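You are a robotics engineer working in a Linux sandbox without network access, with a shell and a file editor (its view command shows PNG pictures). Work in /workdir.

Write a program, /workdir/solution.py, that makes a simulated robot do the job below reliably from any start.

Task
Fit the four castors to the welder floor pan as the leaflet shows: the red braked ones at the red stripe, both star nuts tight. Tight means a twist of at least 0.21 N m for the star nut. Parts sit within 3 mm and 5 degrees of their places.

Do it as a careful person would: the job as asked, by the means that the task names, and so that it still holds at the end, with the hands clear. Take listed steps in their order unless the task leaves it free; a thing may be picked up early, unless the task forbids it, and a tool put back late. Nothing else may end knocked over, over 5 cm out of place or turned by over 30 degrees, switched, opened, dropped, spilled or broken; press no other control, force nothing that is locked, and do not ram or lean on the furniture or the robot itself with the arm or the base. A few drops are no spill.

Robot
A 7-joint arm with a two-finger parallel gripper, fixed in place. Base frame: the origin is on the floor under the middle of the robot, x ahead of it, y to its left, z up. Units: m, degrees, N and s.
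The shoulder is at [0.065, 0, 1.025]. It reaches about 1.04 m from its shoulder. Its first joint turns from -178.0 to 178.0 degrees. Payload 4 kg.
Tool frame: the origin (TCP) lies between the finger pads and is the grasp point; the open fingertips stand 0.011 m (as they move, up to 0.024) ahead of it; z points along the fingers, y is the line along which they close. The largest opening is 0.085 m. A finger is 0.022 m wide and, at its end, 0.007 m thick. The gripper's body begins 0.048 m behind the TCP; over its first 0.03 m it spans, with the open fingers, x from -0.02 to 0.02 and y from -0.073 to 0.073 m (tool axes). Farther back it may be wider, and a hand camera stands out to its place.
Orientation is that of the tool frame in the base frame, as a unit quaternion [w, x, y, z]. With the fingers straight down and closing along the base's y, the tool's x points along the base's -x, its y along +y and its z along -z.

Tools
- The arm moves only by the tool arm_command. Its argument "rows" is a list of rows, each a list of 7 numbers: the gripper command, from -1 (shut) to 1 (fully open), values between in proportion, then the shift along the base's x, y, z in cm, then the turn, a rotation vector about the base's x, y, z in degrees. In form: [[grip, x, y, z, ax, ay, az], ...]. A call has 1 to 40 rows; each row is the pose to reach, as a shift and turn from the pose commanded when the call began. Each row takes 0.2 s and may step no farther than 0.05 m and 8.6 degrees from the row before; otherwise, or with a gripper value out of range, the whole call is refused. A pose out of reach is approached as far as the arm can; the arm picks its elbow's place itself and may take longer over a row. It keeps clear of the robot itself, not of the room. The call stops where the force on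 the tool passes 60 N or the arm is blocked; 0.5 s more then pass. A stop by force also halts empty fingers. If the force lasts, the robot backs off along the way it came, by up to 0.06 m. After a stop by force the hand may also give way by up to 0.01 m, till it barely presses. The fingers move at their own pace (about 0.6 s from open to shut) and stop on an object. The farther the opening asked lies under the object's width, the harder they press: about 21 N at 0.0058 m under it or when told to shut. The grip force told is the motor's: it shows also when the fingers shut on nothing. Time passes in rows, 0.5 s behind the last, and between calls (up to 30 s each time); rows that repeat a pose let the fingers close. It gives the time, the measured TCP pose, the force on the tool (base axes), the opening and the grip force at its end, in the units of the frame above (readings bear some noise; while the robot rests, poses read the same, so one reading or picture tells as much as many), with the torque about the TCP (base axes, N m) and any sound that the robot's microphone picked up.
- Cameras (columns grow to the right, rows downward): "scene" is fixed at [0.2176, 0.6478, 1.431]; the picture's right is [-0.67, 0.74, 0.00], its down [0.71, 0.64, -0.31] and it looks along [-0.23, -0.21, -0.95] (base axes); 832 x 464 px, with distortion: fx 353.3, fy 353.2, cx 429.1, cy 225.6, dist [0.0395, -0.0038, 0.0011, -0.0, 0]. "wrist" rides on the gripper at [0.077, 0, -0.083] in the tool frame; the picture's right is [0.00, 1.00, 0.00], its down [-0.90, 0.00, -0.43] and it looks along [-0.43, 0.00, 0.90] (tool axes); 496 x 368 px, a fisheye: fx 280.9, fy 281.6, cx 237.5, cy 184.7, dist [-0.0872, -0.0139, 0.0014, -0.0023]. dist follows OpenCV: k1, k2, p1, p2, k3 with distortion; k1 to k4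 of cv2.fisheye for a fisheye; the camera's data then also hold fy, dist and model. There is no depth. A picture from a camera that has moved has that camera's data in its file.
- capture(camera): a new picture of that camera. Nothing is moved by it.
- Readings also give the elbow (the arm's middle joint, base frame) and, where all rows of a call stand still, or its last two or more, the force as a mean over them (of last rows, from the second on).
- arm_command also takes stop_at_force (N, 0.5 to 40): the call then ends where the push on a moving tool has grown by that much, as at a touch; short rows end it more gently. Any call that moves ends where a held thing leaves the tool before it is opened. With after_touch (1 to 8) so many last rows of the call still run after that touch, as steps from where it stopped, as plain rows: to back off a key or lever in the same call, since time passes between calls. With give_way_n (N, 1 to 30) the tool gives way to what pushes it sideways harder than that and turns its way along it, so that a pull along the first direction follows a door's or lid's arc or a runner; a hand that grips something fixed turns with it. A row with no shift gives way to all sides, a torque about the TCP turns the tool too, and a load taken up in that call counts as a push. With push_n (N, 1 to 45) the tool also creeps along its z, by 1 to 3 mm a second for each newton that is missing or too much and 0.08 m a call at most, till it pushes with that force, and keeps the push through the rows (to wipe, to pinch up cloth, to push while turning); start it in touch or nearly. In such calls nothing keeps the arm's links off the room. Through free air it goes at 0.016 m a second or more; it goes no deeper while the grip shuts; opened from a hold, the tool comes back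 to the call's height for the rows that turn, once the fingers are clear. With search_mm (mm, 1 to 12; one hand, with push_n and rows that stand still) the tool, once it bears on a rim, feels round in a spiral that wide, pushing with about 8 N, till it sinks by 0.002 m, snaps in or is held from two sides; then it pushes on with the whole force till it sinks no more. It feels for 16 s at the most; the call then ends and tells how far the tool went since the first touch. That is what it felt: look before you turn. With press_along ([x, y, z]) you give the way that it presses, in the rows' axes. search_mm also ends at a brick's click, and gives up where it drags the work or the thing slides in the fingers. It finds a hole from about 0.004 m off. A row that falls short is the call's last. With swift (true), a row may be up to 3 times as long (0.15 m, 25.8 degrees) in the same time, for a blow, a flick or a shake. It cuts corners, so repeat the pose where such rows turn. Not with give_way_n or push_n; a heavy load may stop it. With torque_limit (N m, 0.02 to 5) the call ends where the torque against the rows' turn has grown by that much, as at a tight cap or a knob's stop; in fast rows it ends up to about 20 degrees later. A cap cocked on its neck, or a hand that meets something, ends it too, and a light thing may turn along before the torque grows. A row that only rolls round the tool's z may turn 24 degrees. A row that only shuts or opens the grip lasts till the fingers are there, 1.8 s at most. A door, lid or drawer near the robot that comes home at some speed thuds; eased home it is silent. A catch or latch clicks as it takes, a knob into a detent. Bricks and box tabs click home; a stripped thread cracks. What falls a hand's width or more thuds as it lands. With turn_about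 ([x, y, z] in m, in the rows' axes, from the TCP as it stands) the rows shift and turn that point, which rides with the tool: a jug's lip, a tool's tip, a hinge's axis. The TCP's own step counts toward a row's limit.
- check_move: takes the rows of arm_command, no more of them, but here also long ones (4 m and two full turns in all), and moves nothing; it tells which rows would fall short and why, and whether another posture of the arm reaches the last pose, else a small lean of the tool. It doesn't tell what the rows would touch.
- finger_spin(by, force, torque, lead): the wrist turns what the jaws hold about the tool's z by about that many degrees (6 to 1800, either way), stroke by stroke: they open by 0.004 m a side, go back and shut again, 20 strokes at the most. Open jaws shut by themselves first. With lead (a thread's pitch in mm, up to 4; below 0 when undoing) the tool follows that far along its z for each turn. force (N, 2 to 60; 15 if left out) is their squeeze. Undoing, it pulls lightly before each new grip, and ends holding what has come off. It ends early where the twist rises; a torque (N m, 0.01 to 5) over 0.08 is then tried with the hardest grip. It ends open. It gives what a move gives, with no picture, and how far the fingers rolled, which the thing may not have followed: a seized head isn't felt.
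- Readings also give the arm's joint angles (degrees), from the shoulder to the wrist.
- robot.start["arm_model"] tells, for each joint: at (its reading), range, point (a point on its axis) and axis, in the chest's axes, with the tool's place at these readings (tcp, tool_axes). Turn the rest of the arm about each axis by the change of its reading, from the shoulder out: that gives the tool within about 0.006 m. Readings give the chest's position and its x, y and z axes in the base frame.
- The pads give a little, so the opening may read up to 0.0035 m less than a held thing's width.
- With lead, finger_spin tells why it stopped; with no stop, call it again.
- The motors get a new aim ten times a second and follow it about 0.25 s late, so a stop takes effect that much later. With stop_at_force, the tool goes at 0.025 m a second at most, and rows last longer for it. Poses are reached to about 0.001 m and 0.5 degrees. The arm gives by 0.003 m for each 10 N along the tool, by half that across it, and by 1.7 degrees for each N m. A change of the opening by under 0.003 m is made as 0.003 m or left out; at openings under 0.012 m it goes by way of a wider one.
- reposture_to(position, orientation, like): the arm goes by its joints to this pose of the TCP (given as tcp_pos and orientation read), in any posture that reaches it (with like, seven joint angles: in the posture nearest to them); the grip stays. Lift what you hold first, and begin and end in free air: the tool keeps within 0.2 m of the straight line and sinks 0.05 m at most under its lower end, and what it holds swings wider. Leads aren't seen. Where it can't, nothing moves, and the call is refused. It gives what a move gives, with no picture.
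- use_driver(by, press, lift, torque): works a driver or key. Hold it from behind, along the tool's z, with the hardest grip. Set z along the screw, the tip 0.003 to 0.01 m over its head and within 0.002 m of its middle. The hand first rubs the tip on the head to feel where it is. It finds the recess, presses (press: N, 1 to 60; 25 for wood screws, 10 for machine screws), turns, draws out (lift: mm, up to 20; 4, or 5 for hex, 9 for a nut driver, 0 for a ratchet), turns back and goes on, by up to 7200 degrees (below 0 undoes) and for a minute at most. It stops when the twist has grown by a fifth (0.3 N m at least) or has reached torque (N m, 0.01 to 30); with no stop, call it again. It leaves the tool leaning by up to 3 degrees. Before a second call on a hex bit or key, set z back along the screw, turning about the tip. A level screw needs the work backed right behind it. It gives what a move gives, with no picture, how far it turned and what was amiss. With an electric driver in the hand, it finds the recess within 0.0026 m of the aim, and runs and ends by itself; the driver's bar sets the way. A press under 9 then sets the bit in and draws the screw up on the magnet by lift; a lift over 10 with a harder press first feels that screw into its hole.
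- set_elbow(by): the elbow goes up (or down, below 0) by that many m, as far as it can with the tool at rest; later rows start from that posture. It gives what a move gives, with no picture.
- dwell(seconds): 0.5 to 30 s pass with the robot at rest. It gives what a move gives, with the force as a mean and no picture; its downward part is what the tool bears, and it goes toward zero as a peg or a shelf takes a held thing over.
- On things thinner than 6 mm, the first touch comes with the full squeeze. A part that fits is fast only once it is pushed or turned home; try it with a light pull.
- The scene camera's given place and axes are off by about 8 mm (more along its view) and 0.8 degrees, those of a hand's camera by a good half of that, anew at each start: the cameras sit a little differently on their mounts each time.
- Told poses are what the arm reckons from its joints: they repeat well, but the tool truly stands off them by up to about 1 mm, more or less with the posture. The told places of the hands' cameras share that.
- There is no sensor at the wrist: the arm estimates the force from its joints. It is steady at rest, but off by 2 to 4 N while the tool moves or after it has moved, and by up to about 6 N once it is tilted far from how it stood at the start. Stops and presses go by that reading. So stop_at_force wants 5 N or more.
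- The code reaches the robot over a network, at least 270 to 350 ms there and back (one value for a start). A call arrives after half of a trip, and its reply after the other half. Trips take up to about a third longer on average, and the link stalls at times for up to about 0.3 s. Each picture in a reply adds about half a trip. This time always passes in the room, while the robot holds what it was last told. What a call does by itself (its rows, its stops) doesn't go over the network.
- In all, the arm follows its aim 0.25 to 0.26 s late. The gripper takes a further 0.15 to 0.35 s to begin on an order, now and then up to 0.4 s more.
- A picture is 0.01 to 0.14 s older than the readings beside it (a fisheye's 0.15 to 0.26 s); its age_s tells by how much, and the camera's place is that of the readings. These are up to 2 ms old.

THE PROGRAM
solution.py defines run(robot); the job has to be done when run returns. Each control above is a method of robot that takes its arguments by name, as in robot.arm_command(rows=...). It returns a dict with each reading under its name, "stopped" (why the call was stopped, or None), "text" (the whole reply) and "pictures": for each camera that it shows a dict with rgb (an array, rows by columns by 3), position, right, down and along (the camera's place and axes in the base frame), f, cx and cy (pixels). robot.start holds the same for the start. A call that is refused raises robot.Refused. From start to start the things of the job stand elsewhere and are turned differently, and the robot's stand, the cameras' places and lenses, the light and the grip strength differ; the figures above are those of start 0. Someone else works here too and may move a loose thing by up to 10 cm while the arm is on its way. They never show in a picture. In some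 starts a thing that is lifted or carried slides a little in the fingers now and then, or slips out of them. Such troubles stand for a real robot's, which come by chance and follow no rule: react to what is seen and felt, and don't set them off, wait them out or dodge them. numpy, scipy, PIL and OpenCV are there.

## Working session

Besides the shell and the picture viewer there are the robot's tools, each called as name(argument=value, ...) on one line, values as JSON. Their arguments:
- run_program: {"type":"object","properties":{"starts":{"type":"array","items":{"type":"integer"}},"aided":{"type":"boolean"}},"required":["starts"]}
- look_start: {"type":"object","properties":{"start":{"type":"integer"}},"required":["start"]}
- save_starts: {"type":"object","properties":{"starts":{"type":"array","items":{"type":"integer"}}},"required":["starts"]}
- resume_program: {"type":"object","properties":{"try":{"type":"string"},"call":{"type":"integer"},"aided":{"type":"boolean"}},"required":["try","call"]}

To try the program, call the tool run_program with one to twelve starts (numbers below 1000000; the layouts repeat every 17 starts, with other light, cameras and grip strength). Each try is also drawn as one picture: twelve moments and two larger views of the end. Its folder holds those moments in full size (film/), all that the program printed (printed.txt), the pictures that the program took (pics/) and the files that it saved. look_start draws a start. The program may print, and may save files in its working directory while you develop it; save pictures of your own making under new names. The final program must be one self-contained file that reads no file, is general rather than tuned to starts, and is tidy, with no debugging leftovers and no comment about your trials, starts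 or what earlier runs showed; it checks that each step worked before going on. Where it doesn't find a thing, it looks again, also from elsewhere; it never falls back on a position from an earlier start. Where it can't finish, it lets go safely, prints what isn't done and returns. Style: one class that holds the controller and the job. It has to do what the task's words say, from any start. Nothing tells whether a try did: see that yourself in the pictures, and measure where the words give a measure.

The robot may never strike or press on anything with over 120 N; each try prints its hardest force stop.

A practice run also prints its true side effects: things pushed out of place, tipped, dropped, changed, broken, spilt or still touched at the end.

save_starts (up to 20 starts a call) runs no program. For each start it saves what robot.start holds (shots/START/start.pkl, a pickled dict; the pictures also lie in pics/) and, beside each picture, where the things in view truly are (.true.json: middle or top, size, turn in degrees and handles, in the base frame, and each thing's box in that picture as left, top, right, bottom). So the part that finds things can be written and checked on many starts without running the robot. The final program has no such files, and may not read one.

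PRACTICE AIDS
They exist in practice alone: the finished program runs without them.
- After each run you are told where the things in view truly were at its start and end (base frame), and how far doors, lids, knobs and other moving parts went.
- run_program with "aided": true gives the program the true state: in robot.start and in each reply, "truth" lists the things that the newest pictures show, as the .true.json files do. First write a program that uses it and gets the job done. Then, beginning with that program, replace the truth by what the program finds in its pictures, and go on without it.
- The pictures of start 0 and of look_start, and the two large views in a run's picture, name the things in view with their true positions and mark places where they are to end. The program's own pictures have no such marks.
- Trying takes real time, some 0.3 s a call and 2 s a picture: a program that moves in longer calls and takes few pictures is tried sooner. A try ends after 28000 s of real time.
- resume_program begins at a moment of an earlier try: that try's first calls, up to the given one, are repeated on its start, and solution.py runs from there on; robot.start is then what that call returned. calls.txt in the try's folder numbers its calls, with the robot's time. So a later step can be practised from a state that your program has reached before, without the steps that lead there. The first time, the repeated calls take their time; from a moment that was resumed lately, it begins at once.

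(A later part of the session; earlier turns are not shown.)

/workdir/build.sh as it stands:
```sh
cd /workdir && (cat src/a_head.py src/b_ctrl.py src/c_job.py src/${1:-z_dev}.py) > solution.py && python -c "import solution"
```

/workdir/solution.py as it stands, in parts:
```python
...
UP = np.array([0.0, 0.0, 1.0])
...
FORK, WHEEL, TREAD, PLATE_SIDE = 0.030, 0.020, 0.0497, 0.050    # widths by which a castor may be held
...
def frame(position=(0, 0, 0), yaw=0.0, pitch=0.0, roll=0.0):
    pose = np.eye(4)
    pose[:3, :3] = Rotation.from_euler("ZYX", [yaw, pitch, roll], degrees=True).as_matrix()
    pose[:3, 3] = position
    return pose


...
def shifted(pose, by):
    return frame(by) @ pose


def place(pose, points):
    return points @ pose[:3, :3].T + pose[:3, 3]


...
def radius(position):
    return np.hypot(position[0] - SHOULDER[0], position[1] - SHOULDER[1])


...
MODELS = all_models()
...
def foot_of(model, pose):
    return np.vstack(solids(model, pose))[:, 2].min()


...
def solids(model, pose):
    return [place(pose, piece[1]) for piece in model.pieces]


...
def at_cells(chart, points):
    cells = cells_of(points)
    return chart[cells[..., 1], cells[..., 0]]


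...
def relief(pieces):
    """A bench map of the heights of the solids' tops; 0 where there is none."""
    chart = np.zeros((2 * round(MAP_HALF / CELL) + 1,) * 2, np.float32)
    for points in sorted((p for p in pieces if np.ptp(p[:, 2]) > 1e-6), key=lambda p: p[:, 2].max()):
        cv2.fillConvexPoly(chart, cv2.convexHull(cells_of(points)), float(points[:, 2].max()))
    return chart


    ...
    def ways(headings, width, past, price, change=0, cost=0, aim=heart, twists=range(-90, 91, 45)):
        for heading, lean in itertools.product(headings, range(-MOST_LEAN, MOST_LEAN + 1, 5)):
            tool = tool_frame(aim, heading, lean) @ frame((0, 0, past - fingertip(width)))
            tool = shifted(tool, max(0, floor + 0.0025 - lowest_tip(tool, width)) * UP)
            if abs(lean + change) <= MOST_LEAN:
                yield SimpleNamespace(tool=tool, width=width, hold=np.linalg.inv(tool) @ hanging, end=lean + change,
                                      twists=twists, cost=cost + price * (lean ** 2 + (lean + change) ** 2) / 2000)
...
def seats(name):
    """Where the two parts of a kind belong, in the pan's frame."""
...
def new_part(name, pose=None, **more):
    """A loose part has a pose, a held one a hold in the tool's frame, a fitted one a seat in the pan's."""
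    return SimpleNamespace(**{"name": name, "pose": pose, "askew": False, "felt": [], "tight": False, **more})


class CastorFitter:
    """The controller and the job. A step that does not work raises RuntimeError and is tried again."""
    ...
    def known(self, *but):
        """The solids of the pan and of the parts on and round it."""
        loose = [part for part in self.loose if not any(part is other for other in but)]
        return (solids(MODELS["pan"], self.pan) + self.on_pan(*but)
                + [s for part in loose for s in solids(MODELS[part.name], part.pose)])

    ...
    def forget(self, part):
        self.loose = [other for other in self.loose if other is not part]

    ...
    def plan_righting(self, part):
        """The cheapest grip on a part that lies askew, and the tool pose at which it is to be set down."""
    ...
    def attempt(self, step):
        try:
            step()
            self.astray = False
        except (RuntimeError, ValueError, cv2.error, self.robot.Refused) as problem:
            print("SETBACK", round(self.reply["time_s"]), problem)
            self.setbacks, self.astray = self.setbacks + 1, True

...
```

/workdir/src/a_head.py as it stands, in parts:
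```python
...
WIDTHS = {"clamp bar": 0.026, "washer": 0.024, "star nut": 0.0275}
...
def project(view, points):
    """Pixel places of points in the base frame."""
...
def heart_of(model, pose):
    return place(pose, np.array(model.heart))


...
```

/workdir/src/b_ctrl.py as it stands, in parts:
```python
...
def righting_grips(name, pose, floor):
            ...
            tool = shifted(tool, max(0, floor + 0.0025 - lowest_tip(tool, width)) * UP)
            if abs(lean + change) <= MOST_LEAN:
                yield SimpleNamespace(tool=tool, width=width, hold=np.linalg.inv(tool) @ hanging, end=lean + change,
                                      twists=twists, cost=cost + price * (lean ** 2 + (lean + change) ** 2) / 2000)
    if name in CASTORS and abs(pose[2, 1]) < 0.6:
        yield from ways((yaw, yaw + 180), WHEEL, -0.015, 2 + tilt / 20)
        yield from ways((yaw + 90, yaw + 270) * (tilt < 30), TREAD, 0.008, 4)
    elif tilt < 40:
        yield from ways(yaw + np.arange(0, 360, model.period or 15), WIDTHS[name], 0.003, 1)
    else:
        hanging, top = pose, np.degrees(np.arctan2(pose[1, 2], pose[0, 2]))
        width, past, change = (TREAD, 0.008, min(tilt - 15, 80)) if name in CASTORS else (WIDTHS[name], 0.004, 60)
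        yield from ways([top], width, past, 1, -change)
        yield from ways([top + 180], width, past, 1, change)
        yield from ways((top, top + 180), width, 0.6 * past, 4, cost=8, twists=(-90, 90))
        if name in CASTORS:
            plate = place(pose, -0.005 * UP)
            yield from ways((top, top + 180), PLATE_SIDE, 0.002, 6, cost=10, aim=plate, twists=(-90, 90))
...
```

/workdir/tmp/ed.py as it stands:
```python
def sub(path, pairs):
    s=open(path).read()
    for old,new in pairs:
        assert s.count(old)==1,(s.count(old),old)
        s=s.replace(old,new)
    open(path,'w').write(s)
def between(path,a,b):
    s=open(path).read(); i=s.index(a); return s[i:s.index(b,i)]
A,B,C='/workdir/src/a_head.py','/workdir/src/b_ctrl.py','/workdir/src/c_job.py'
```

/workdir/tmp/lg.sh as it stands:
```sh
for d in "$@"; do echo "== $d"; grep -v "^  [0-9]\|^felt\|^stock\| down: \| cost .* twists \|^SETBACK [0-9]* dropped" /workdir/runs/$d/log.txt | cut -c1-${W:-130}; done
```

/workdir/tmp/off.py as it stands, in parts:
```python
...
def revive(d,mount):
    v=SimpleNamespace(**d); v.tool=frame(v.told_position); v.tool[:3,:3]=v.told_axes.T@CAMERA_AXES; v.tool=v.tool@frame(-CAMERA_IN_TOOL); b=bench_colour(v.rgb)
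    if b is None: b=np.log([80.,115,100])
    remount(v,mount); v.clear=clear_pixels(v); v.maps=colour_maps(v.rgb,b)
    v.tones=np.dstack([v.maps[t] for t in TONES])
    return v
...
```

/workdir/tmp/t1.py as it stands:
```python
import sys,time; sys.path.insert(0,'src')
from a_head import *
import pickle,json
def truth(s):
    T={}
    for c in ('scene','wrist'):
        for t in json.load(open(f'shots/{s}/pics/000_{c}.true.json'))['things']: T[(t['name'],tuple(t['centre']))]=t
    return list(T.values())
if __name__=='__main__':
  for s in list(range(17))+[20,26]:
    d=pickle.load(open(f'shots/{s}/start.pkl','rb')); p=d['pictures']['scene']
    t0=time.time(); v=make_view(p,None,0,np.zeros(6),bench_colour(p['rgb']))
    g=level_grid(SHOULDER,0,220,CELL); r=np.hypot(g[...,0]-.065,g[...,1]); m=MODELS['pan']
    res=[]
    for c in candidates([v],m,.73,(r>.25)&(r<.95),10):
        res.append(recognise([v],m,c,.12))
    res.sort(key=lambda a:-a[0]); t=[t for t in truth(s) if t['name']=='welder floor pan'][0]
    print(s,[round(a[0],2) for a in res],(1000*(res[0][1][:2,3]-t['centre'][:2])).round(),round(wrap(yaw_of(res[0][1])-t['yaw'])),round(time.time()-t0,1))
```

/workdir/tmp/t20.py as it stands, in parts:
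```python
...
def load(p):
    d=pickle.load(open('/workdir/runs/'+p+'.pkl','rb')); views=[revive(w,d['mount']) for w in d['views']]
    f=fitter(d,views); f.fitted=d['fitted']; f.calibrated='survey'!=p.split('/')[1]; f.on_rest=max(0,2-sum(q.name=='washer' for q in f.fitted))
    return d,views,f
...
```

```bash
cd /workdir; tail -8 runs/026_start47/log.txt | cut -c1-160; W=140 sh tmp/lg.sh 026_start54 026_start57 026_start46 026_start43 | grep -v "File\|^    \|^$" | head -70
```

```text
  File "solution.py", line 1229, in plan_righting
    for grip in righting_grips(part.name, part.pose, floor):
                ~~~~~~~~~~~~~~^^^^^^^^^^^^^^^^^^^^^^^^^^^^^
  File "solution.py", line 722, in righting_grips
    yield from ways((yaw + 90, yaw + 270) * (tilt < 30), TREAD, 0.008, 4)
                    ~~~~~~~~~~~~~~~~~~~~~~^~~~~~~~~~~~~
TypeError: can't multiply sequence by non-int of type 'numpy.bool'

== 026_start54
DROP braked castor height 94 in pan [-140. -136.]
DROP braked castor height 100 in pan [-90. -75.]
INSPECT 9 t246 braked sc 0.81 askew True tilt 112 foot -2 err [ 0.  -0.6  1. ] true tilt 102
righting: cost 2.5 width 0.0497 leans 35 -45
INSPECT 10 t334 braked sc 0.79 askew False tilt 0 foot 0 err [-1.  -1.6  0.7] true tilt 0
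DROP plain castor height 78 in pan [256. -29.]
DROP plain castor height 100 in pan [227. -57.]
INSPECT 36 t696 plain  sc 0.52 askew True tilt 104 foot -2 err [-0.3 -2.4 -1.4] true tilt 102
INSPECT 37 t729 plain  sc 0.22 askew True tilt 123 foot -2 err [-228.4  -30.     8.3] true tilt 102
INSPECT 38 t769 plain  sc 0.38 askew True tilt 136 foot -1 err [-283.2   22.1    8.3] true tilt 102
righting: cost 8.4 width 0.0497 leans 0 0
INSPECT 39 t847 plain  sc 0.62 askew True tilt 102 foot -2 err [ 1.6 -0.2  3.4] true tilt 102
righting: cost 2.8 width 0.0497 leans 35 -45
INSPECT 40 t937 plain  sc 0.70 askew False tilt 0 foot 0 err [ 1.  -2.6  0.7] true tilt 0
NOT DONE: fit a clamp bar, fit a clamp bar, fit a washer, fit a washer, fit a star nut, fit a star nut, tighten a star nut, tighten a star n
== 026_start57
DROP braked castor height 101 in pan [-90.  75.]
INSPECT 6 t178 braked sc 0.80 askew True tilt 98 foot -2 err [-0.4 -2.  -0.6] true tilt 98
righting: cost 8.4 width 0.0497 leans 0 0
INSPECT 7 t257 braked sc 0.80 askew True tilt 111 foot -2 err [ 1.6 -0.8  0.5] true tilt 100
righting: cost 1.9 width 0.0497 leans 35 -45
INSPECT 8 t347 braked sc 0.80 askew False tilt 0 foot 0 err [ 0.6 -0.6  0.4] true tilt 0
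  sound: 372 ['heard: thud']
DROP braked castor height 100 in pan [-89.  73.]
  stop: 468 stopped in row 5: the held thing left the tool; the commanded pose is now the measured one
SETBACK 468 the arm did not get through (stopped in row 5: the held thing left the tool; the commanded pose is now the measured one)
INSPECT 17 t547 braked sc 0.92 askew True tilt 66 foot 14 err [ 0.8 -0.9 -3.1] true tilt 10
CRASH Traceback (most recent call last):
TypeError: can't multiply sequence by non-int of type 'numpy.bool'
== 026_start46
DROP braked castor height 100 in pan [-121.  -83.]
DROP braked castor height 100 in pan [ -9. -95.]
SETBACK 230 the braked castor is not where it was
INSPECT 9 t300 braked sc 0.88 askew True tilt 69 foot -2 err [-0.8  0.8  0.9] true tilt 24
CRASH Traceback (most recent call last):
TypeError: can't multiply sequence by non-int of type 'numpy.bool'
== 026_start43
DROP braked castor height 82 in pan [   7. -140.]
  sound: 208 ['heard: thud']
DROP braked castor height 100 in pan [-91. -74.]
SETBACK 280 the braked castor is not where it was
INSPECT 11 t361 braked sc 0.91 askew True tilt 21 foot -2 err [-0.2  0.4 -0.6] true tilt 26
CRASH Traceback (most recent call last):
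TypeError: can't multiply sequence by non-int of type 'numpy.bool'
```

```bash
cd /workdir/tmp && cat > e3.py <<'EOF'
from ed import *
sub(B,[("ways((yaw + 90, yaw + 270) * (tilt < 30), TREAD, 0.008, 4)","ways((yaw + 90, yaw + 270) if tilt < 30 else (), TREAD, 0.008, 4)")])
sub(C,[("except (RuntimeError, ValueError, cv2.error, self.robot.Refused) as problem:","except (RuntimeError, ValueError, cv2.error, self.robot.Refused) as problem:")])
EOF
python e3.py && cd .. && sh build.sh z_exp2 && cd tmp && cat > t43.py <<'EOF'
import sys,pickle,io,contextlib,collections; sys.path.insert(0,'/workdir')
import solution as S
from solution import *
rng=np.random.default_rng(0); res=collections.Counter()
for s,v,_ in pickle.load(open('fallen.pkl','rb')):
  f=S.CastorFitter.__new__(S.CastorFitter); f.__dict__.update(v); f.loose=f.loose[:-1]
  f.fitted=[new_part('braked castor',seat=seats('braked castor')[0])]
  for name,rests in (('braked castor',[(15,0),(69,0),(-108,0),(0,100),(0,-100)]),('star nut',[(0,90),(20,0)]),('clamp bar',[(15,0)])):
    model=MODELS[name]
    for pitch,roll in rests:
      for k in range(6):
        for _ in range(100):
            p=f.pan[:3,3]+np.r_[rng.uniform(-.25,.25,2),0]
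            pose=frame(p,rng.uniform(0,360),pitch,roll)@frame(np.negative(model.heart))
            pts=np.vstack(solids(model,pose)); under=at_cells(np.maximum(relief(f.known()),f.strange),pts)
            if radius(p)<0.3 or radius(p)>.78 or not at_cells(f.outline.top,p): continue
            if under.max()==0: fl=f.bench; break
            if under.min()>0 and under.max()<f.bench+0.021: fl=under.max(); break
        pose=shifted(pose,(fl-foot_of(model,pose))*UP); part=new_part(name,pose,askew=True); f.loose.append(part)
        with contextlib.redirect_stdout(io.StringIO()):
            try:
                g,e=f.plan_righting(part); r='ok' if g.cost<8 else 'move%.3f'%g.width
            except RuntimeError: r='FAIL'
        if r=='FAIL': print(s,name,pitch,roll,'r',round(radius(p),2),'pan',(place(np.linalg.inv(f.pan),p)[:2]*1000).round())
        res[name,pitch,roll,r]+=1; f.forget(part)
for k in sorted(res): print(k,res[k])
EOF
time python t43.py
```

```text
47 star nut 0 90 r 0.77 pan [-213.   34.]
47 clamp bar 15 0 r 0.55 pan [ -77. -144.]
50 star nut 0 90 r 0.62 pan [ 29. 119.]
50 star nut 0 90 r 0.72 pan [132. 119.]
54 braked castor -108 0 r 0.75 pan [231. 140.]
54 braked castor -108 0 r 0.74 pan [171. 110.]
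54 braked castor 0 100 r 0.77 pan [233. 163.]
54 braked castor 0 100 r 0.77 pan [137. 130.]
54 clamp bar 15 0 r 0.67 pan [250.  67.]
57 clamp bar 15 0 r 0.58 pan [152.  45.]
('braked castor', -108, 0, 'FAIL') 2
('braked castor', -108, 0, 'ok') 22
('braked castor', 0, -100, 'move0.050') 16
('braked castor', 0, -100, 'ok') 8
('braked castor', 0, 100, 'FAIL') 2
('braked castor', 0, 100, 'move0.050') 17
('braked castor', 0, 100, 'ok') 5
('braked castor', 15, 0, 'ok') 24
('braked castor', 69, 0, 'ok') 24
('clamp bar', 15, 0, 'FAIL') 3
('clamp bar', 15, 0, 'ok') 21
('star nut', 0, 90, 'FAIL') 3
('star nut', 0, 90, 'move0.013') 5
('star nut', 0, 90, 'move0.028') 6
('star nut', 0, 90, 'ok') 10
('star nut', 20, 0, 'ok') 24
real	1m18.618s
user	1m16.529s
sys	0m2.280s
```

```bash
cd /workdir/tmp && cat > e4.py <<'EOF'
from ed import *
sub(B,[("""        yield from ways(yaw + np.arange(0, 360, model.period or 15), WIDTHS[name], 0.003, 1)
""","""        yield from ways((yaw, yaw + 180) if model.period else (), WIDTHS[name], 0.003, 1)
        yield from ways(range(0, 360, 15), WIDTHS[name], 0.003, 1, cost=3)
""")])
EOF
python e4.py && cd .. && sh build.sh z_exp2
```

```text
(no output)
```

run_program(starts=[47,50,57,48,52,46,43], aided=true)

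```text
start 47: the program ran to its end; ended at 1231 s after 583 calls; force stops 0; side effects: none; picture: runs/027_start47/film.png
truly, at the start (base frame, m): welder floor pan middle [0.399, 0.557, 0.756], turned -48.0 degrees; braked castor middle [0.519, 0.277, 0.732], turned -17.0 degrees; braked castor middle [0.188, 0.602, 0.732], turned 142.0 degrees; clamp bar middle [0.083, 0.63, 0.739], turned -155.0 degrees; wide washer middle [0.236, 0.427, 0.746], turned -37.0 degrees; plain castor middle [0.234, 0.717, 0.732], turned -23.0 degrees; plain castor middle [0.669, 0.506, 0.732], turned -23.0 degrees; clamp bar middle [0.429, 0.19, 0.739], turned 81.0 degrees; wide washer middle [0.282, 0.392, 0.746], turned -37.0 degrees; star nut middle [0.158, 0.49, 0.736], turned -52.0 degrees; star nut middle [0.426, 0.344, 0.736], turned -155.0 degrees; braked castor wheel middle [0.177, 0.611, 0.771], turned to -0.0 degrees (shut 0.0, open 360.0); braked castor fork middle [0.184, 0.605, 0.752], turned to 0.0 degrees (shut 0.0, open 360.0); braked castor pedal middle [0.161, 0.623, 0.742], turned to -0.0 degrees (shut 0.0, open 24.0); brass outlet guide middle [0.017, 0.735, 0.746], turned 45.0 degrees; grooved feed roll middle [-0.042, 0.771, 0.736], turned -45.0 degrees
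truly, at the end (base frame, m): welder floor pan middle [0.399, 0.557, 0.756], turned -48.0 degrees; braked castor middle [0.388, 0.668, 0.752], turned 42.0 degrees; braked castor middle [0.29, 0.58, 0.752], turned -138.0 degrees; clamp bar middle [0.083, 0.63, 0.739], turned -155.0 degrees; wide washer middle [0.236, 0.427, 0.746], turned -37.0 degrees; plain castor middle [0.41, 0.447, 0.752], turned -138.0 degrees; plain castor middle [0.508, 0.535, 0.752], turned 42.0 degrees; clamp bar middle [0.429, 0.19, 0.739], turned 81.0 degrees; wide washer middle [0.282, 0.392, 0.746], turned -37.0 degrees; star nut middle [0.158, 0.49, 0.736], turned -52.0 degrees; star nut middle [0.409, 0.295, 0.736], turned -126.0 degrees; plain castor wheel middle [0.519, 0.544, 0.791], turned to -0.6 degrees (shut 0.0, open 360.0); plain castor fork middle [0.512, 0.538, 0.772], turned to -0.4 degrees (shut 0.0, open 360.0); plain castor wheel middle [0.4, 0.437, 0.791], turned to 187.3 degrees (shut 0.0, open 360.0); plain castor fork middle [0.407, 0.443, 0.772], turned to -0.9 degrees (shut 0.0, open 360.0); braked castor wheel middle [0.398, 0.678, 0.791], turned to 39.0 degrees (shut 0.0, open 360.0)
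truly, parts that move: braked castor wheel turns from 0 (shut) to 360 (open) degrees: -0 at the start, -9.3 to 50.6 on the way, 39 at the end; braked castor fork turns from 0 (shut) to 360 (open) degrees: 0 at the start, -66.2 to 14.1 on the way, 0.4 at the end; braked castor pedal turns from 0 (shut) to 24 (open) degrees: -0 at the start, -0 to 0.2 on the way, -0 at the end; plain castor wheel turns from 0 (shut) to 360 (open) degrees: -0 at the start, -7.4 to 211.4 on the way, 187.3 at the end; plain castor fork turns from 0 (shut) to 360 (open) degrees: 0 at the start, -0.9 to 2.4 on the way, -0.9 at the end; plain castor fork turns from 0 (shut) to 360 (open) degrees: 0 at the start, 0 to 0 on the way, 0 at the end; plain castor fork turns from 0 (shut) to 360 (open) degrees: 0 at the start, 0 to 0 on the way, 0 at the end; braked castor wheel turns from 0 (shut) to 360 (open) degrees: -0 at the start, -0 to -0 on the way, -0 at the end
 NOT DONE: fit a clamp bar, fit a clamp bar, fit a washer, fi

start 50: the program ran to its end; ended at 1631 s after 691 calls; force stops 0; side effects: none; picture: runs/027_start50/film.png
truly, at the start (base frame, m): welder floor pan middle [0.404, 0.449, 0.756], turned 43.0 degrees; braked castor middle [0.432, 0.25, 0.732], turned 164.0 degrees; braked castor middle [0.215, 0.597, 0.732], turned -118.0 degrees; clamp bar middle [0.053, 0.538, 0.739], turned 64.0 degrees; wide washer middle [0.168, 0.411, 0.746], turned -31.0 degrees; plain castor middle [0.257, 0.732, 0.732], turned -131.0 degrees; plain castor middle [0.609, 0.363, 0.732], turned -164.0 degrees; clamp bar middle [0.497, 0.164, 0.739], turned -75.0 degrees; wide washer middle [0.218, 0.382, 0.746], turned -31.0 degrees; star nut middle [0.082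, 0.419, 0.736], turned 68.0 degrees; star nut middle [0.285, 0.169, 0.736], turned -149.0 degrees; braked castor wheel middle [0.418, 0.253, 0.771], turned to -0.0 degrees (shut 0.0, open 360.0); braked castor fork middle [0.427, 0.251, 0.752], turned to 0.0 degrees (shut 0.0, open 360.0); braked castor pedal middle [0.399, 0.259, 0.742], turned to -0.0 degrees (shut 0.0, open 24.0); plain castor wheel middle [0.596, 0.359, 0.771], turned to -0.0 degrees (shut 0.0, open 360.0); plain castor fork middle [0.605, 0.361, 0.752], turned to 0.0 degrees (shut 0.0, open 360.0)
truly, at the end (base frame, m): welder floor pan middle [0.404, 0.449, 0.756], turned 44.0 degrees; braked castor middle [0.432, 0.25, 0.732], turned 164.0 degrees; braked castor middle [0.37, 0.395, 0.752], turned -176.0 degrees; clamp bar middle [0.053, 0.538, 0.739], turned 64.0 degrees; wide washer middle [0.168, 0.411, 0.746], turned -31.0 degrees; plain castor middle [0.257, 0.732, 0.732], turned -131.0 degrees; plain castor middle [0.609, 0.363, 0.732], turned -164.0 degrees; clamp bar middle [0.497, 0.164, 0.739], turned -75.0 degrees; wide washer middle [0.218, 0.382, 0.746], turned -31.0 degrees; star nut middle [0.082, 0.419, 0.736], turned 68.0 degrees; star nut middle [0.285, 0.169, 0.736], turned -149.0 degrees; braked castor wheel middle [0.358, 0.402, 0.791], turned to -1.0 degrees (shut 0.0, open 360.0); braked castor fork middle [0.366, 0.397, 0.772], turned to -32.0 degrees (shut 0.0, open 360.0); braked castor pedal middle [0.34, 0.411, 0.762], turned to -0.0 degrees (shut 0.0, open 24.0); braked castor wheel middle [0.418, 0.253, 0.771], turned to -0.0 degrees (shut 0.0, open 360.0); braked castor pedal middle [0.399, 0.259, 0.742], turned to -0.0 degrees (shut 0.0, open 24.0)
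truly, parts that move: braked castor wheel turns from 0 (shut) to 360 (open) degrees: -0 at the start, -72.1 to 54.3 on the way, 2.8 at the end; braked castor fork turns from 0 (shut) to 360 (open) degrees: 0 at the start, -32 to 4.8 on the way, -32 at the end; braked castor pedal turns from 0 (shut) to 24 (open) degrees: -0 at the start, -0 to 10.1 on the way, -0 at the end; plain castor wheel turns from 0 (shut) to 360 (open) degrees: -0 at the start, -0 to -0 on the way, -0 at the end; plain castor fork turns from 0 (shut) to 360 (open) degrees: 0 at the start, 0 to 0 on the way, 0 at the end; braked castor wheel turns from 0 (shut) to 360 (open) degrees: -0 at the start, -0 to -0 on the way, -0 at the end; braked castor wheel turns from 0 (shut) to 360 (open) degrees: -0 at the start, -0 to -0 on the way, -0 at the end; braked castor wheel turns from 0 (shut) to 360 (open) degrees: -20.1 at the start, -20.1 to -20.1 on the way, -20.1 at the end
210 the arm did not get through (stopped i | 322 the fingers missed the braked castor | 507 the fingers missed the braked castor | 759 the braked castor is not where it was | 831 the braked castor is  NOT DONE: fit a braked castor, fit a braked castor, fit a pl

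start 57: the program ran to its end; ended at 1454 s after 497 calls; force stops 0; side effects: none; picture: runs/027_start57/film.png
truly, at the start (base frame, m): welder floor pan middle [0.364, 0.478, 0.756], turned 132.0 degrees; braked castor middle [0.503, 0.299, 0.732], turned -166.0 degrees; braked castor middle [0.216, 0.626, 0.732], turned 174.0 degrees; clamp bar middle [0.187, 0.454, 0.739], turned 55.0 degrees; wide washer middle [0.22, 0.374, 0.746], turned -45.0 degrees; plain castor middle [0.29, 0.769, 0.732], turned 98.0 degrees; plain castor middle [0.629, 0.364, 0.732], turned 155.0 degrees; clamp bar middle [0.384, 0.235, 0.739], turned -80.0 degrees; wide washer middle [0.261, 0.333, 0.746], turned -45.0 degrees; star nut middle [0.142, 0.405, 0.736], turned -27.0 degrees; star nut middle [0.326, 0.297, 0.736], turned 37.0 degrees; braked castor wheel middle [0.489, 0.295, 0.771], turned to -0.0 degrees (shut 0.0, open 360.0); braked castor fork middle [0.498, 0.297, 0.752], turned to 0.0 degrees (shut 0.0, open 360.0); braked castor pedal middle [0.469, 0.291, 0.742], turned to -0.0 degrees (shut 0.0, open 24.0); plain castor wheel middle [0.617, 0.369, 0.771], turned to -0.0 degrees (shut 0.0, open 360.0); plain castor fork middle [0.625, 0.366, 0.752], turned to 0.0 degrees (shut 0.0, open 360.0)
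truly, at the end (base frame, m): welder floor pan middle [0.364, 0.478, 0.756], turned 132.0 degrees; braked castor middle [0.603, 0.276, 0.732], turned 164.0 degrees; braked castor middle [0.233, 0.58, 0.754], turned -143.0 degrees; clamp bar middle [0.187, 0.454, 0.739], turned 55.0 degrees; wide washer middle [0.22, 0.374, 0.746], turned -45.0 degrees; plain castor middle [0.29, 0.769, 0.732], turned 98.0 degrees; plain castor middle [0.657, 0.404, 0.732], turned -132.0 degrees; clamp bar middle [0.384, 0.235, 0.739], turned -80.0 degrees; wide washer middle [0.261, 0.333, 0.746], turned -45.0 degrees; star nut middle [0.142, 0.405, 0.736], turned -27.0 degrees; star nut middle [0.326, 0.297, 0.736], turned 37.0 degrees; braked castor fork middle [0.218, 0.593, 0.75], turned to -5.6 degrees (shut 0.0, open 360.0); braked castor pedal middle [0.201, 0.567, 0.749], turned to 0.1 degrees (shut 0.0, open 24.0); braked castor wheel middle [0.2, 0.602, 0.746], turned to -57.0 degrees (shut 0.0, open 360.0); plain castor wheel middle [0.288, 0.782, 0.771], turned to -0.0 degrees (shut 0.0, open 360.0); plain castor fork middle [0.289, 0.773, 0.752], turned to 0.0 degrees (shut 0.0, open 360.0)
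truly, parts that move: braked castor wheel turns from 0 (shut) to 360 (open) degrees: -0 at the start, -355.3 to -0 on the way, -57 at the end; braked castor fork turns from 0 (shut) to 360 (open) degrees: 0 at the start, -5.6 to 2.4 on the way, -5.6 at the end; braked castor pedal turns from 0 (shut) to 24 (open) degrees: -0 at the start, -0 to 24 on the way, 0.1 at the end; plain castor wheel turns from 0 (shut) to 360 (open) degrees: -0 at the start, -0.3 to 13.1 on the way, -0 at the end; plain castor fork turns from 0 (shut) to 360 (open) degrees: 0 at the start, -6.4 to 3 on the way, 0 at the end; braked castor wheel turns from 0 (shut) to 360 (open) degrees: -0 at the start, -0 to -0 on the way, -0 at the end; braked castor wheel turns from 0 (shut) to 360 (open) degrees: -0 at the start, -0 to -0 on the way, -0 at the end; braked castor pedal turns from 0 (shut) to 24 (open) degrees: 0.3 at the start, 0.3 to 0.3 on the way, 0.3 at the end
222 the fingers missed the braked castor | 344 the fingers met something on the way t | 475 the fingers missed the braked castor | 599 the fingers met something on the way t | 726 the fingers met some NOT DONE: fit a braked castor, fit a braked castor, fit a pl

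start 48: the program ran to its end; ended at 741 s after 380 calls; force stops 0; side effects: none; picture: runs/027_start48/film.png
truly, at the start (base frame, m): welder floor pan middle [0.318, 0.459, 0.756], turned 47.0 degrees; braked castor middle [0.381, 0.278, 0.732], turned -49.0 degrees; braked castor middle [0.099, 0.533, 0.732], turned -77.0 degrees; clamp bar middle [0.175, 0.702, 0.739], turned 59.0 degrees; wide washer middle [0.203, 0.317, 0.746], turned -49.0 degrees; plain castor middle [0.176, 0.59, 0.732], turned 29.0 degrees; plain castor middle [0.498, 0.203, 0.732], turned 21.0 degrees; clamp bar middle [0.507, 0.338, 0.739], turned 140.0 degrees; wide washer middle [0.241, 0.273, 0.746], turned -49.0 degrees; star nut middle [0.131, 0.391, 0.736], turned 145.0 degrees; star nut middle [0.303, 0.23, 0.736], turned 77.0 degrees; braked castor wheel middle [0.102, 0.519, 0.771], turned to -0.0 degrees (shut 0.0, open 360.0); braked castor fork middle [0.1, 0.528, 0.752], turned to 0.0 degrees (shut 0.0, open 360.0); braked castor pedal middle [0.106, 0.5, 0.742], turned to -0.0 degrees (shut 0.0, open 24.0); brass outlet guide middle [-0.019, 0.629, 0.746], turned 45.0 degrees; grooved feed roll middle [-0.078, 0.665, 0.736], turned -45.0 degrees
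truly, at the end (base frame, m): welder floor pan middle [0.318, 0.459, 0.756], turned 47.0 degrees; braked castor middle [0.209, 0.438, 0.752], turned 137.0 degrees; braked castor middle [0.305, 0.349, 0.752], turned -43.0 degrees; clamp bar middle [0.175, 0.702, 0.739], turned 59.0 degrees; wide washer middle [0.203, 0.317, 0.746], turned -49.0 degrees; plain castor middle [0.428, 0.48, 0.752], turned -43.0 degrees; plain castor middle [0.331, 0.57, 0.752], turned 137.0 degrees; clamp bar middle [0.507, 0.338, 0.739], turned 140.0 degrees; wide washer middle [0.241, 0.273, 0.746], turned -49.0 degrees; star nut middle [0.131, 0.391, 0.736], turned 145.0 degrees; star nut middle [0.303, 0.23, 0.736], turned 77.0 degrees; plain castor wheel middle [0.438, 0.471, 0.791], turned to 0.0 degrees (shut 0.0, open 360.0); plain castor fork middle [0.431, 0.477, 0.772], turned to -0.5 degrees (shut 0.0, open 360.0); plain castor wheel middle [0.321, 0.58, 0.791], turned to 1.2 degrees (shut 0.0, open 360.0); plain castor fork middle [0.327, 0.573, 0.772], turned to -0.4 degrees (shut 0.0, open 360.0); braked castor wheel middle [0.315, 0.339, 0.791], turned to -119.2 degrees (shut 0.0, open 360.0)
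truly, parts that move: braked castor wheel turns from 0 (shut) to 360 (open) degrees: -0 at the start, -119.3 to -0 on the way, -119.2 at the end; braked castor fork turns from 0 (shut) to 360 (open) degrees: 0 at the start, -4.1 to 2.6 on the way, 0.5 at the end; braked castor pedal turns from 0 (shut) to 24 (open) degrees: -0 at the start, -0 to 0.2 on the way, -0 at the end; plain castor wheel turns from 0 (shut) to 360 (open) degrees: -0 at the start, -0 to 1.2 on the way, 1.2 at the end; braked castor wheel turns from 0 (shut) to 360 (open) degrees: -0 at the start, -0 to -0 on the way, 0 at the end; braked castor wheel turns from 0 (shut) to 360 (open) degrees: -0 at the start, -0 to -0 on the way, -0 at the end; plain castor fork turns from 0 (shut) to 360 (open) degrees: 0 at the start, -0.3 to 4.6 on the way, -0.3 at the end; braked castor wheel turns from 0 (shut) to 360 (open) degrees: -102.7 at the start, -102.7 to -102.7 on the way, -102.7 at the end
 NOT DONE: fit a clamp bar, fit a clamp bar, fit a washer, fi

start 52: the program ran to its end; ended at 691 s after 333 calls; force stops 0; side effects: none; picture: runs/027_start52/film.png
truly, at the start (base frame, m): welder floor pan middle [0.311, 0.513, 0.756], turned -49.0 degrees; braked castor middle [0.438, 0.366, 0.732], turned -150.0 degrees; braked castor middle [0.068, 0.612, 0.732], turned -106.0 degrees; clamp bar middle [0.169, 0.707, 0.739], turned 52.0 degrees; wide washer middle [0.179, 0.387, 0.746], turned -36.0 degrees; plain castor middle [0.242, 0.741, 0.732], turned -124.0 degrees; plain castor middle [0.514, 0.407, 0.732], turned 20.0 degrees; clamp bar middle [0.441, 0.194, 0.739], turned 179.0 degrees; wide washer middle [0.225, 0.353, 0.746], turned -36.0 degrees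; star nut middle [0.083, 0.443, 0.736], turned 51.0 degrees; star nut middle [0.388, 0.28, 0.736], turned -24.0 degrees; braked castor wheel middle [0.426, 0.359, 0.771], turned to -0.0 degrees (shut 0.0, open 360.0); braked castor fork middle [0.434, 0.363, 0.752], turned to 0.0 degrees (shut 0.0, open 360.0); braked castor pedal middle [0.408, 0.349, 0.742], turned to -0.0 degrees (shut 0.0, open 24.0); plain castor wheel middle [0.528, 0.412, 0.771], turned to -0.0 degrees (shut 0.0, open 360.0); plain castor fork middle [0.519, 0.409, 0.752], turned to 0.0 degrees (shut 0.0, open 360.0)
truly, at the end (base frame, m): welder floor pan middle [0.311, 0.513, 0.756], turned -49.0 degrees; braked castor middle [0.203, 0.537, 0.752], turned -139.0 degrees; braked castor middle [0.302, 0.624, 0.752], turned 41.0 degrees; clamp bar middle [0.169, 0.707, 0.739], turned 52.0 degrees; wide washer middle [0.179, 0.387, 0.746], turned -36.0 degrees; plain castor middle [0.321, 0.402, 0.752], turned -139.0 degrees; plain castor middle [0.42, 0.488, 0.752], turned 41.0 degrees; clamp bar middle [0.441, 0.194, 0.739], turned 179.0 degrees; wide washer middle [0.225, 0.353, 0.746], turned -36.0 degrees; star nut middle [0.083, 0.443, 0.736], turned 51.0 degrees; star nut middle [0.388, 0.28, 0.736], turned -24.0 degrees; plain castor wheel middle [0.31, 0.393, 0.791], turned to 0.2 degrees (shut 0.0, open 360.0); plain castor fork middle [0.317, 0.399, 0.772], turned to 0.0 degrees (shut 0.0, open 360.0); plain castor wheel middle [0.431, 0.497, 0.791], turned to -2.7 degrees (shut 0.0, open 360.0); plain castor fork middle [0.424, 0.492, 0.772], turned to -0.9 degrees (shut 0.0, open 360.0); washer rest middle [0.202, 0.37, 0.737], turned -36.0 degrees
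truly, parts that move: braked castor wheel turns from 0 (shut) to 360 (open) degrees: -0 at the start, -29.8 to 15.7 on the way, -29.7 at the end; braked castor fork turns from 0 (shut) to 360 (open) degrees: 0 at the start, -4.6 to 9 on the way, 2.4 at the end; braked castor pedal turns from 0 (shut) to 24 (open) degrees: -0 at the start, -0 to -0 on the way, -0 at the end; plain castor wheel turns from 0 (shut) to 360 (open) degrees: -0 at the start, -3.3 to 9.1 on the way, -0.1 at the end; plain castor fork turns from 0 (shut) to 360 (open) degrees: 0 at the start, -0.9 to 6.5 on the way, 0.3 at the end; braked castor wheel turns from 0 (shut) to 360 (open) degrees: -0 at the start, -0 to -0 on the way, -0 at the end; braked castor wheel turns from 0 (shut) to 360 (open) degrees: -0 at the start, -0 to -0 on the way, -0 at the end; braked castor wheel turns from 0 (shut) to 360 (open) degrees: 0.1 at the start, 0.1 to 0.1 on the way, 0.1 at the end
 NOT DONE: fit a clamp bar, fit a clamp bar, fit a washer, fi

start 46: the program ran to its end; ended at 1377 s after 588 calls; force stops 0; side effects: none; picture: runs/027_start46/film.png
truly, at the start (base frame, m): welder floor pan middle [0.379, 0.41, 0.756], turned -39.0 degrees; braked castor middle [0.438, 0.185, 0.732], turned 179.0 degrees; braked castor middle [0.118, 0.446, 0.732], turned -50.0 degrees; clamp bar middle [0.042, 0.509, 0.739], turned -8.0 degrees; wide washer middle [0.191, 0.364, 0.746], turned -35.0 degrees; plain castor middle [0.145, 0.585, 0.732], turned -106.0 degrees; plain castor middle [0.582, 0.306, 0.732], turned 6.0 degrees; clamp bar middle [0.452, 0.062, 0.739], turned -91.0 degrees; wide washer middle [0.239, 0.33, 0.746], turned -35.0 degrees; star nut middle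 [0.107, 0.347, 0.736], turned -130.0 degrees; star nut middle [0.312, 0.211, 0.736], turned -161.0 degrees; braked castor wheel middle [0.127, 0.435, 0.771], turned to -0.0 degrees (shut 0.0, open 360.0); braked castor fork middle [0.122, 0.442, 0.752], turned to 0.0 degrees (shut 0.0, open 360.0); braked castor pedal middle [0.14, 0.42, 0.742], turned to -0.0 degrees (shut 0.0, open 24.0); plain castor wheel middle [0.141, 0.572, 0.771], turned to -0.0 degrees (shut 0.0, open 360.0); plain castor fork middle [0.143, 0.58, 0.752], turned to 0.0 degrees (shut 0.0, open 360.0)
truly, at the end (base frame, m): welder floor pan middle [0.379, 0.41, 0.756], turned -39.0 degrees; braked castor middle [0.267, 0.414, 0.752], turned -129.0 degrees; braked castor middle [0.35, 0.518, 0.752], turned 51.0 degrees; clamp bar middle [0.042, 0.509, 0.739], turned -8.0 degrees; wide washer middle [0.191, 0.364, 0.746], turned -35.0 degrees; plain castor middle [0.407, 0.302, 0.752], turned -39.0 degrees; plain castor middle [0.49, 0.404, 0.752], turned 51.0 degrees; clamp bar middle [0.452, 0.062, 0.739], turned -91.0 degrees; wide washer middle [0.239, 0.33, 0.746], turned -35.0 degrees; star nut middle [0.107, 0.347, 0.736], turned -130.0 degrees; star nut middle [0.312, 0.211, 0.736], turned -161.0 degrees; plain castor wheel middle [0.398, 0.292, 0.791], turned to -67.6 degrees (shut 0.0, open 360.0); plain castor fork middle [0.404, 0.299, 0.772], turned to -94.3 degrees (shut 0.0, open 360.0); plain castor wheel middle [0.501, 0.412, 0.791], turned to 5.1 degrees (shut 0.0, open 360.0); plain castor fork middle [0.494, 0.407, 0.772], turned to -15.8 degrees (shut 0.0, open 360.0); braked castor wheel middle [0.259, 0.403, 0.791], turned to -13.1 degrees (shut 0.0, open 360.0)
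truly, parts that move: braked castor wheel turns from 0 (shut) to 360 (open) degrees: -0 at the start, -122.4 to 0.1 on the way, -13.1 at the end; braked castor fork turns from 0 (shut) to 360 (open) degrees: 0 at the start, -8.7 to 15.6 on the way, 15.6 at the end; braked castor pedal turns from 0 (shut) to 24 (open) degrees: -0 at the start, -0 to 0.6 on the way, -0 at the end; plain castor wheel turns from 0 (shut) to 360 (open) degrees: -0 at the start, -73.1 to 6.1 on the way, -67.8 at the end; plain castor fork turns from 0 (shut) to 360 (open) degrees: 0 at the start, -142 to 0 on the way, -99.7 at the end; braked castor wheel turns from 0 (shut) to 360 (open) degrees: -0 at the start, -0 to -0 on the way, -0 at the end; braked castor wheel turns from 0 (shut) to 360 (open) degrees: -0 at the start, -0 to -0 on the way, -0 at the end; braked castor wheel turns from 0 (shut) to 360 (open) degrees: -2 at the start, -2 to -2 on the way, -2 at the end
992 the plain castor could not be lifted ( NOT DONE: fit a clamp bar, fit a clamp bar, fit a washer, fi

start 43: the program ran to its end; ended at 766 s after 373 calls; force stops 0; side effects: none; picture: runs/027_start43/film.png
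truly, at the start (base frame, m): welder floor pan middle [0.415, 0.612, 0.756], turned -53.0 degrees; braked castor middle [0.46, 0.349, 0.732], turned -17.0 degrees; braked castor middle [0.211, 0.704, 0.732], turned 137.0 degrees; clamp bar middle [0.078, 0.683, 0.739], turned 81.0 degrees; wide washer middle [0.245, 0.483, 0.746], turned -61.0 degrees; plain castor middle [0.226, 0.808, 0.732], turned -53.0 degrees; plain castor middle [0.666, 0.46, 0.732], turned 49.0 degrees; clamp bar middle [0.587, 0.416, 0.739], turned 25.0 degrees; wide washer middle [0.273, 0.432, 0.746], turned -61.0 degrees; star nut middle [0.212, 0.606, 0.736], turned -143.0 degrees; star nut middle [0.354, 0.407, 0.736], turned -23.0 degrees; washer rest middle [0.259, 0.458, 0.737], turned -61.0 degrees; braked castor wheel middle [0.473, 0.345, 0.771], turned to -0.0 degrees (shut 0.0, open 360.0); braked castor fork middle [0.465, 0.347, 0.752], turned to 0.0 degrees (shut 0.0, open 360.0); braked castor wheel middle [0.201, 0.714, 0.771], turned to -0.0 degrees (shut 0.0, open 360.0); braked castor fork middle [0.207, 0.707, 0.752], turned to 0.0 degrees (shut 0.0, open 360.0)
truly, at the end (base frame, m): welder floor pan middle [0.415, 0.612, 0.756], turned -53.0 degrees; braked castor middle [0.308, 0.645, 0.752], turned -143.0 degrees; braked castor middle [0.414, 0.724, 0.752], turned 37.0 degrees; clamp bar middle [0.078, 0.683, 0.739], turned 81.0 degrees; wide washer middle [0.245, 0.483, 0.746], turned -61.0 degrees; plain castor middle [0.417, 0.501, 0.752], turned -143.0 degrees; plain castor middle [0.522, 0.58, 0.752], turned 37.0 degrees; clamp bar middle [0.587, 0.416, 0.739], turned 25.0 degrees; wide washer middle [0.273, 0.432, 0.746], turned -61.0 degrees; star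 nut middle [0.212, 0.606, 0.736], turned -143.0 degrees; star nut middle [0.354, 0.407, 0.736], turned -23.0 degrees; plain castor wheel middle [0.406, 0.492, 0.791], turned to -0.2 degrees (shut 0.0, open 360.0); plain castor fork middle [0.413, 0.498, 0.772], turned to -1.1 degrees (shut 0.0, open 360.0); plain castor wheel middle [0.533, 0.588, 0.791], turned to -39.3 degrees (shut 0.0, open 360.0); plain castor fork middle [0.526, 0.583, 0.772], turned to -2.1 degrees (shut 0.0, open 360.0); braked castor wheel middle [0.297, 0.636, 0.791], turned to -93.4 degrees (shut 0.0, open 360.0)
truly, parts that move: braked castor wheel turns from 0 (shut) to 360 (open) degrees: -0 at the start, -0 to -0 on the way, -0 at the end; braked castor fork turns from 0 (shut) to 360 (open) degrees: 0 at the start, 0 to 0 on the way, 0 at the end; braked castor wheel turns from 0 (shut) to 360 (open) degrees: -0 at the start, -0 to -0 on the way, -0 at the end; braked castor fork turns from 0 (shut) to 360 (open) degrees: 0 at the start, 0 to 0 on the way, 0 at the end; braked castor fork turns from 0 (shut) to 360 (open) degrees: 0 at the start, -2.5 to 13.6 on the way, -1.2 at the end; braked castor pedal turns from 0 (shut) to 24 (open) degrees: -0 at the start, -0 to -0 on the way, -0 at the end; braked castor wheel turns from 0 (shut) to 360 (open) degrees: -0 at the start, -93.4 to 15.8 on the way, -93.4 at the end; plain castor wheel turns from 0 (shut) to 360 (open) degrees: -0 at the start, -42.9 to -0 on the way, -0.2 at the end
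 NOT DONE: fit a clamp bar, fit a clamp bar, fit a washer, fi
```

```bash
cd /workdir; W=112 sh tmp/lg.sh 027_start50 | head -40;  W=112 sh tmp/lg.sh 027_start57 | head -30; W=112 sh tmp/lg.sh 027_start46 027_start47 | head -50
```

```text
== 027_start50
DROP braked castor height 100 in pan [-57.  72.]
INSPECT 6 t156 braked sc 0.83 askew True tilt 115 foot -2 err [0.  1.8 2.2] true tilt 100
righting: cost 2.8 width 0.0497 leans 35 -45
  stop: 210 stopped in row 6: the held thing left the tool; the commanded pose is now the measured one
SETBACK 210 the arm did not get through (stopped in row 6: the held thing left the tool; the commanded pose is n
INSPECT 8 t275 braked sc 0.95 askew True tilt 113 foot 31 err [-1.2  2.5 -1.6] true tilt 68
righting: cost 1.7 width 0.0497 leans -45 35
SETBACK 322 the fingers missed the braked castor
INSPECT 10 t386 braked sc 0.93 askew True tilt 98 foot 19 err [-0.4  3.2  4.4] true tilt 102
righting: cost 1.7 width 0.0497 leans -45 35
INSPECT 11 t466 braked sc 0.61 askew True tilt 138 foot -2 err [-9.7 -1.7  8.3] true tilt 98
righting: cost 0.0 width 0.02 leans 0 0
SETBACK 507 the fingers missed the braked castor
INSPECT 13 t575 braked sc 0.83 askew True tilt 104 foot -2 err [-1.4  1.6  0.6] true tilt 98
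righting: cost 8.4 width 0.0497 leans 0 0
INSPECT 14 t656 braked sc 0.83 askew True tilt 111 foot -2 err [0.  1.  1.4] true tilt 97
righting: cost 2.6 width 0.0497 leans -35 45
  sound: 726 ['heard: click']
INSPECT 15 t752 braked sc 0.63 askew False tilt 0 foot 0 err [-0.7  1.2  1. ] true tilt 0
SETBACK 759 the braked castor is not where it was
INSPECT 18 t823 braked sc 0.62 askew False tilt 0 foot 0 err [-0.7  1.2  1. ] true tilt 0
SETBACK 831 the braked castor is not where it was
INSPECT 21 t895 braked sc 0.85 askew True tilt 0 foot -2 err [-1.2  1.6 -1. ] true tilt 0
righting: cost 0.4 width 0.02 leans 15 15
  stop: 934 stopped in row 5: the held thing left the tool; the commanded pose is now the measured one
SETBACK 934 the arm did not get through (stopped in row 5: the held thing left the tool; the commanded pose is n
INSPECT 23 t992 braked sc 0.85 askew True tilt 0 foot -2 err [ 0.2  0.8 -1. ] true tilt 0
righting: cost 2.7 width 0.0497 leans -25 -25
INSPECT 24 t1079 braked sc 0.63 askew False tilt 0 foot 0 err [-0.3  0.7  1. ] true tilt 0
SETBACK 1085 the braked castor is not where it was
INSPECT 27 t1146 braked sc 0.63 askew False tilt 0 foot 0 err [-1.3  0.7  1. ] true tilt 0
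SETBACK 1153 the braked castor is not where it was
INSPECT 30 t1213 braked sc 0.52 askew True tilt 145 foot -2 
INSPECT 31 t1243 braked sc 0.72 askew True tilt 153 foot 0 err [187.5 293.2 -14.8] true tilt 0
INSPECT 32 t1275 braked sc 0.65 askew True tilt 135 foot -1 err [304.   50.9 -15.8] true tilt 0
SETBACK 1275 the fallen braked castor cannot be reached
INSPECT 34 t1349 braked sc 0.50 askew True tilt 142 foot -0 
INSPECT 35 t1379 braked sc 1.00 askew True tilt 132 foot -2 err [176.3 323.9 -18.4] true tilt 0
SETBACK 1379 the fallen braked castor cannot be reached
== 027_start57
DROP braked castor height 100 in pan [-135.   58.]
INSPECT 4 t167 braked sc 0.87 askew True tilt 108 foot 6 err [17.4 31.  -0.6] true tilt 108
righting: cost 10.9 width 0.05 leans 0 0
  sound: 220 ['heard: click']
SETBACK 222 the fingers missed the braked castor
  sound: 224 ['heard: click']
INSPECT 6 t301 braked sc 0.88 askew True tilt 105 foot 6 err [ 6.8 31.6 -2.6] true tilt 108
righting: cost 15.0 width 0.05 leans 0 0
SETBACK 344 the fingers met something on the way to the braked castor
INSPECT 8 t420 braked sc 0.88 askew True tilt 106 foot 7 err [ 6.4 32.4 -0.6] true tilt 108
righting: cost 19.0 width 0.05 leans 0 0
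  sound: 474 ['heard: click']
SETBACK 475 the fingers missed the braked castor
  sound: 478 ['heard: click']
INSPECT 10 t552 braked sc 0.81 askew True tilt 97 foot -2 err [-20.8  36.   -6.1] true tilt 108
righting: cost 11.0 width 0.05 leans 0 0
SETBACK 599 the fingers met something on the way to the braked castor
INSPECT 12 t678 braked sc 0.82 askew True tilt 97 foot -2 err [-21.7  36.   -6.1] true tilt 108
righting: cost 15.0 width 0.05 leans 0 0
SETBACK 726 the fingers met something on the way to the braked castor
INSPECT 14 t798 braked sc 0.83 askew True tilt 101 foot -2 err [-20.9  34.1  -9. ] true tilt 108
righting: cost 19.1 width 0.05 leans 0 0
SETBACK 843 the fingers met something on the way to the braked castor
INSPECT 16 t914 braked sc 0.83 askew True tilt 101 foot -2 err [-21.   36.9  -9.3] true tilt 108
righting: cost 23.0 width 0.05 leans 0 0
SETBACK 957 the fingers met something on the way to the braked castor
INSPECT 18 t1034 braked sc 0.85 askew True tilt 120 foot -2 err [-16.8  33.5  -6.1] true tilt 108
righting: cost 26.9 width 0.05 leans 0 0
  stop: 1080 stopped in row 1: the held thing left the tool; the commanded pose is now the measured one
== 027_start46
DROP braked castor height 100 in pan [-72. -56.]
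DROP braked castor height 101 in pan [-122.  -75.]
INSPECT 9 t247 braked sc 0.77 askew True tilt 108 foot -2 err [-1.8 -0.   0.2] true tilt 108
righting: cost 0.0 width 0.02 leans 0 0
INSPECT 10 t324 braked sc 0.75 askew False tilt 0 foot 0 err [-1.7  0.2  2. ] true tilt 0
SEARCHED braked castor 3.3 None
SEARCHED braked castor 3.2 None
DROP plain castor height 100 in pan [  9. -62.]
INSPECT 38 t605 plain  sc 0.44 askew True tilt 120 foot 18 err [  9.7 -26.8   3.5] true tilt 104
INSPECT 39 t637 plain  sc 0.38 askew True tilt 133 foot -2 
INSPECT 40 t672 plain  sc 0.39 askew True tilt 132 foot -2 
righting: cost 0.2 width 0.02 leans 0 0
INSPECT 41 t760 plain  sc -0.02 askew True tilt 103 foot 9 
DROP plain castor height 100 in pan [90. 74.]
INSPECT 47 t883 plain  sc 0.48 askew True tilt 104 foot 19 err [0.  0.8 1.8] true tilt 105
INSPECT 48 t913 plain  sc 0.38 askew True tilt 132 foot -2 
INSPECT 49 t947 plain  sc 0.24 askew True tilt 130 foot -2 err [-296.1 -270.9  -18.2] true tilt 105
righting: cost 4.9 width 0.0497 leans 35 -45
  stop: 992 stopped in row 4: the held thing left the tool; the commanded pose is now the measured one
SETBACK 992 the plain castor could not be lifted (stopped in row 4: the held thing left the tool; the commanded 
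INSPECT 51 t1075 plain  sc 0.52 askew True tilt 100 foot 18 err [-1.   0.3 -0.9] true tilt 100
INSPECT 52 t1108 plain  sc 0.47 askew True tilt 64 foot 4 err [-2.226e+02 -2.488e+02 -1.000e-01] true tilt 100
INSPECT 53 t1140 plain  sc 0.35 askew True tilt 130 foot -2 err [-178.4 -253.4  -13.8] true tilt 100
righting: cost 10.6 width 0.05 leans 0 0
INSPECT 54 t1208 plain  sc 0.62 askew True tilt 98 foot -2 err [-1.   0.6  3.4] true tilt 97
righting: cost 2.6 width 0.0497 leans -40 40
INSPECT 55 t1278 plain  sc 0.68 askew False tilt 0 foot 0 err [ 0.7 -1.3  2. ] true tilt 0
NOT DONE: fit a clamp bar, fit a clamp bar, fit a washer, fit a washer, fit a star nut, fit a star nut, tighten 
== 027_start47
DROP braked castor height 101 in pan [89. -5.]
INSPECT 4 t167 braked sc 0.87 askew True tilt 113 foot -2 err [-1.8 -0.6 -0.4] true tilt 104
righting: cost 8.8 width 0.0497 leans -5 -5
INSPECT 5 t240 braked sc 0.82 askew True tilt 115 foot -2 err [-1.  0. -0.] true tilt 104
righting: cost 8.8 width 0.0497 leans -5 -5
INSPECT 6 t313 braked sc 0.81 askew True tilt 115 foot -1 err [-1.2 -0.2  0.7] true tilt 104
righting: cost 10.7 width 0.05 leans 0 0
INSPECT 7 t380 braked sc 0.80 askew True tilt 112 foot -2 err [0.  0.2 0.4] true tilt 102
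righting: cost 8.5 width 0.0497 leans 0 0
INSPECT 8 t469 braked sc 0.79 askew True tilt 114 foot -2 err [-0.2  0.2  0.6] true tilt 102
righting: cost 6.4 width 0.0497 leans 35 -45
INSPECT 9 t562 braked sc 0.76 askew False tilt 0 foot 0 err [-0.1  0.4  0.3] true tilt 0
  sound: 583 ['heard: thud']
DROP braked castor height 100 in pan [98. 17.]
DROP plain castor height 99 in pan [ 115. -100.]
DROP plain castor height 100 in pan [  86. -118.]
INSPECT 38 t995 plain  sc 0.69 askew True tilt 71 foot -2 err [-0.3  0.2 -2. ] true tilt 69
righting: cost 0.0 width 0.02 leans 0 0
INSPECT 39 t1075 plain  sc 0.70 askew False tilt 0 foot 0 err [-1.7  0.9  0.3] true tilt 0
NOT DONE: fit a clamp bar, fit a clamp bar, fit a washer, fit a washer, fit a star nut, fit a star nut, tighten 
```

```bash
cd /workdir/tmp && cat > t44.py <<'EOF'
from off import *
ims=[]
for a in sys.argv[1:]:
    run,k=a.split(':')
    d=pickle.load(open(f'/workdir/runs/{run}/insp{int(k):03d}.pkl','rb'))
    vs=[revive(w,d['mount']) for w in d['views']]
    model=MODELS[d['name']]; heart=heart_of(model,d['pose']); row=[]
    for v in vs:
        im=cv2.resize(v.rgb,None,fx=2,fy=2,interpolation=cv2.INTER_CUBIC)
        for s in solids(model,d['pose'])[:6]:
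            cv2.polylines(im,[cv2.convexHull(np.rint((project(v,s)+.5)*2-.5).astype(np.int32))],True,(255,255,0),1)
        c=(project(v,heart)+.5)*2-.5
        row.append(cv2.getRectSubPix(im,(330,330),(float(c[0]),float(c[1]))))
    ims.append(np.hstack(row))
cv2.imwrite('m.png',np.vstack(ims)[...,::-1])
EOF
python t44.py 027_start57:4 027_start50:35 027_start50:11 027_start46:38
```

```text
(no output)
```

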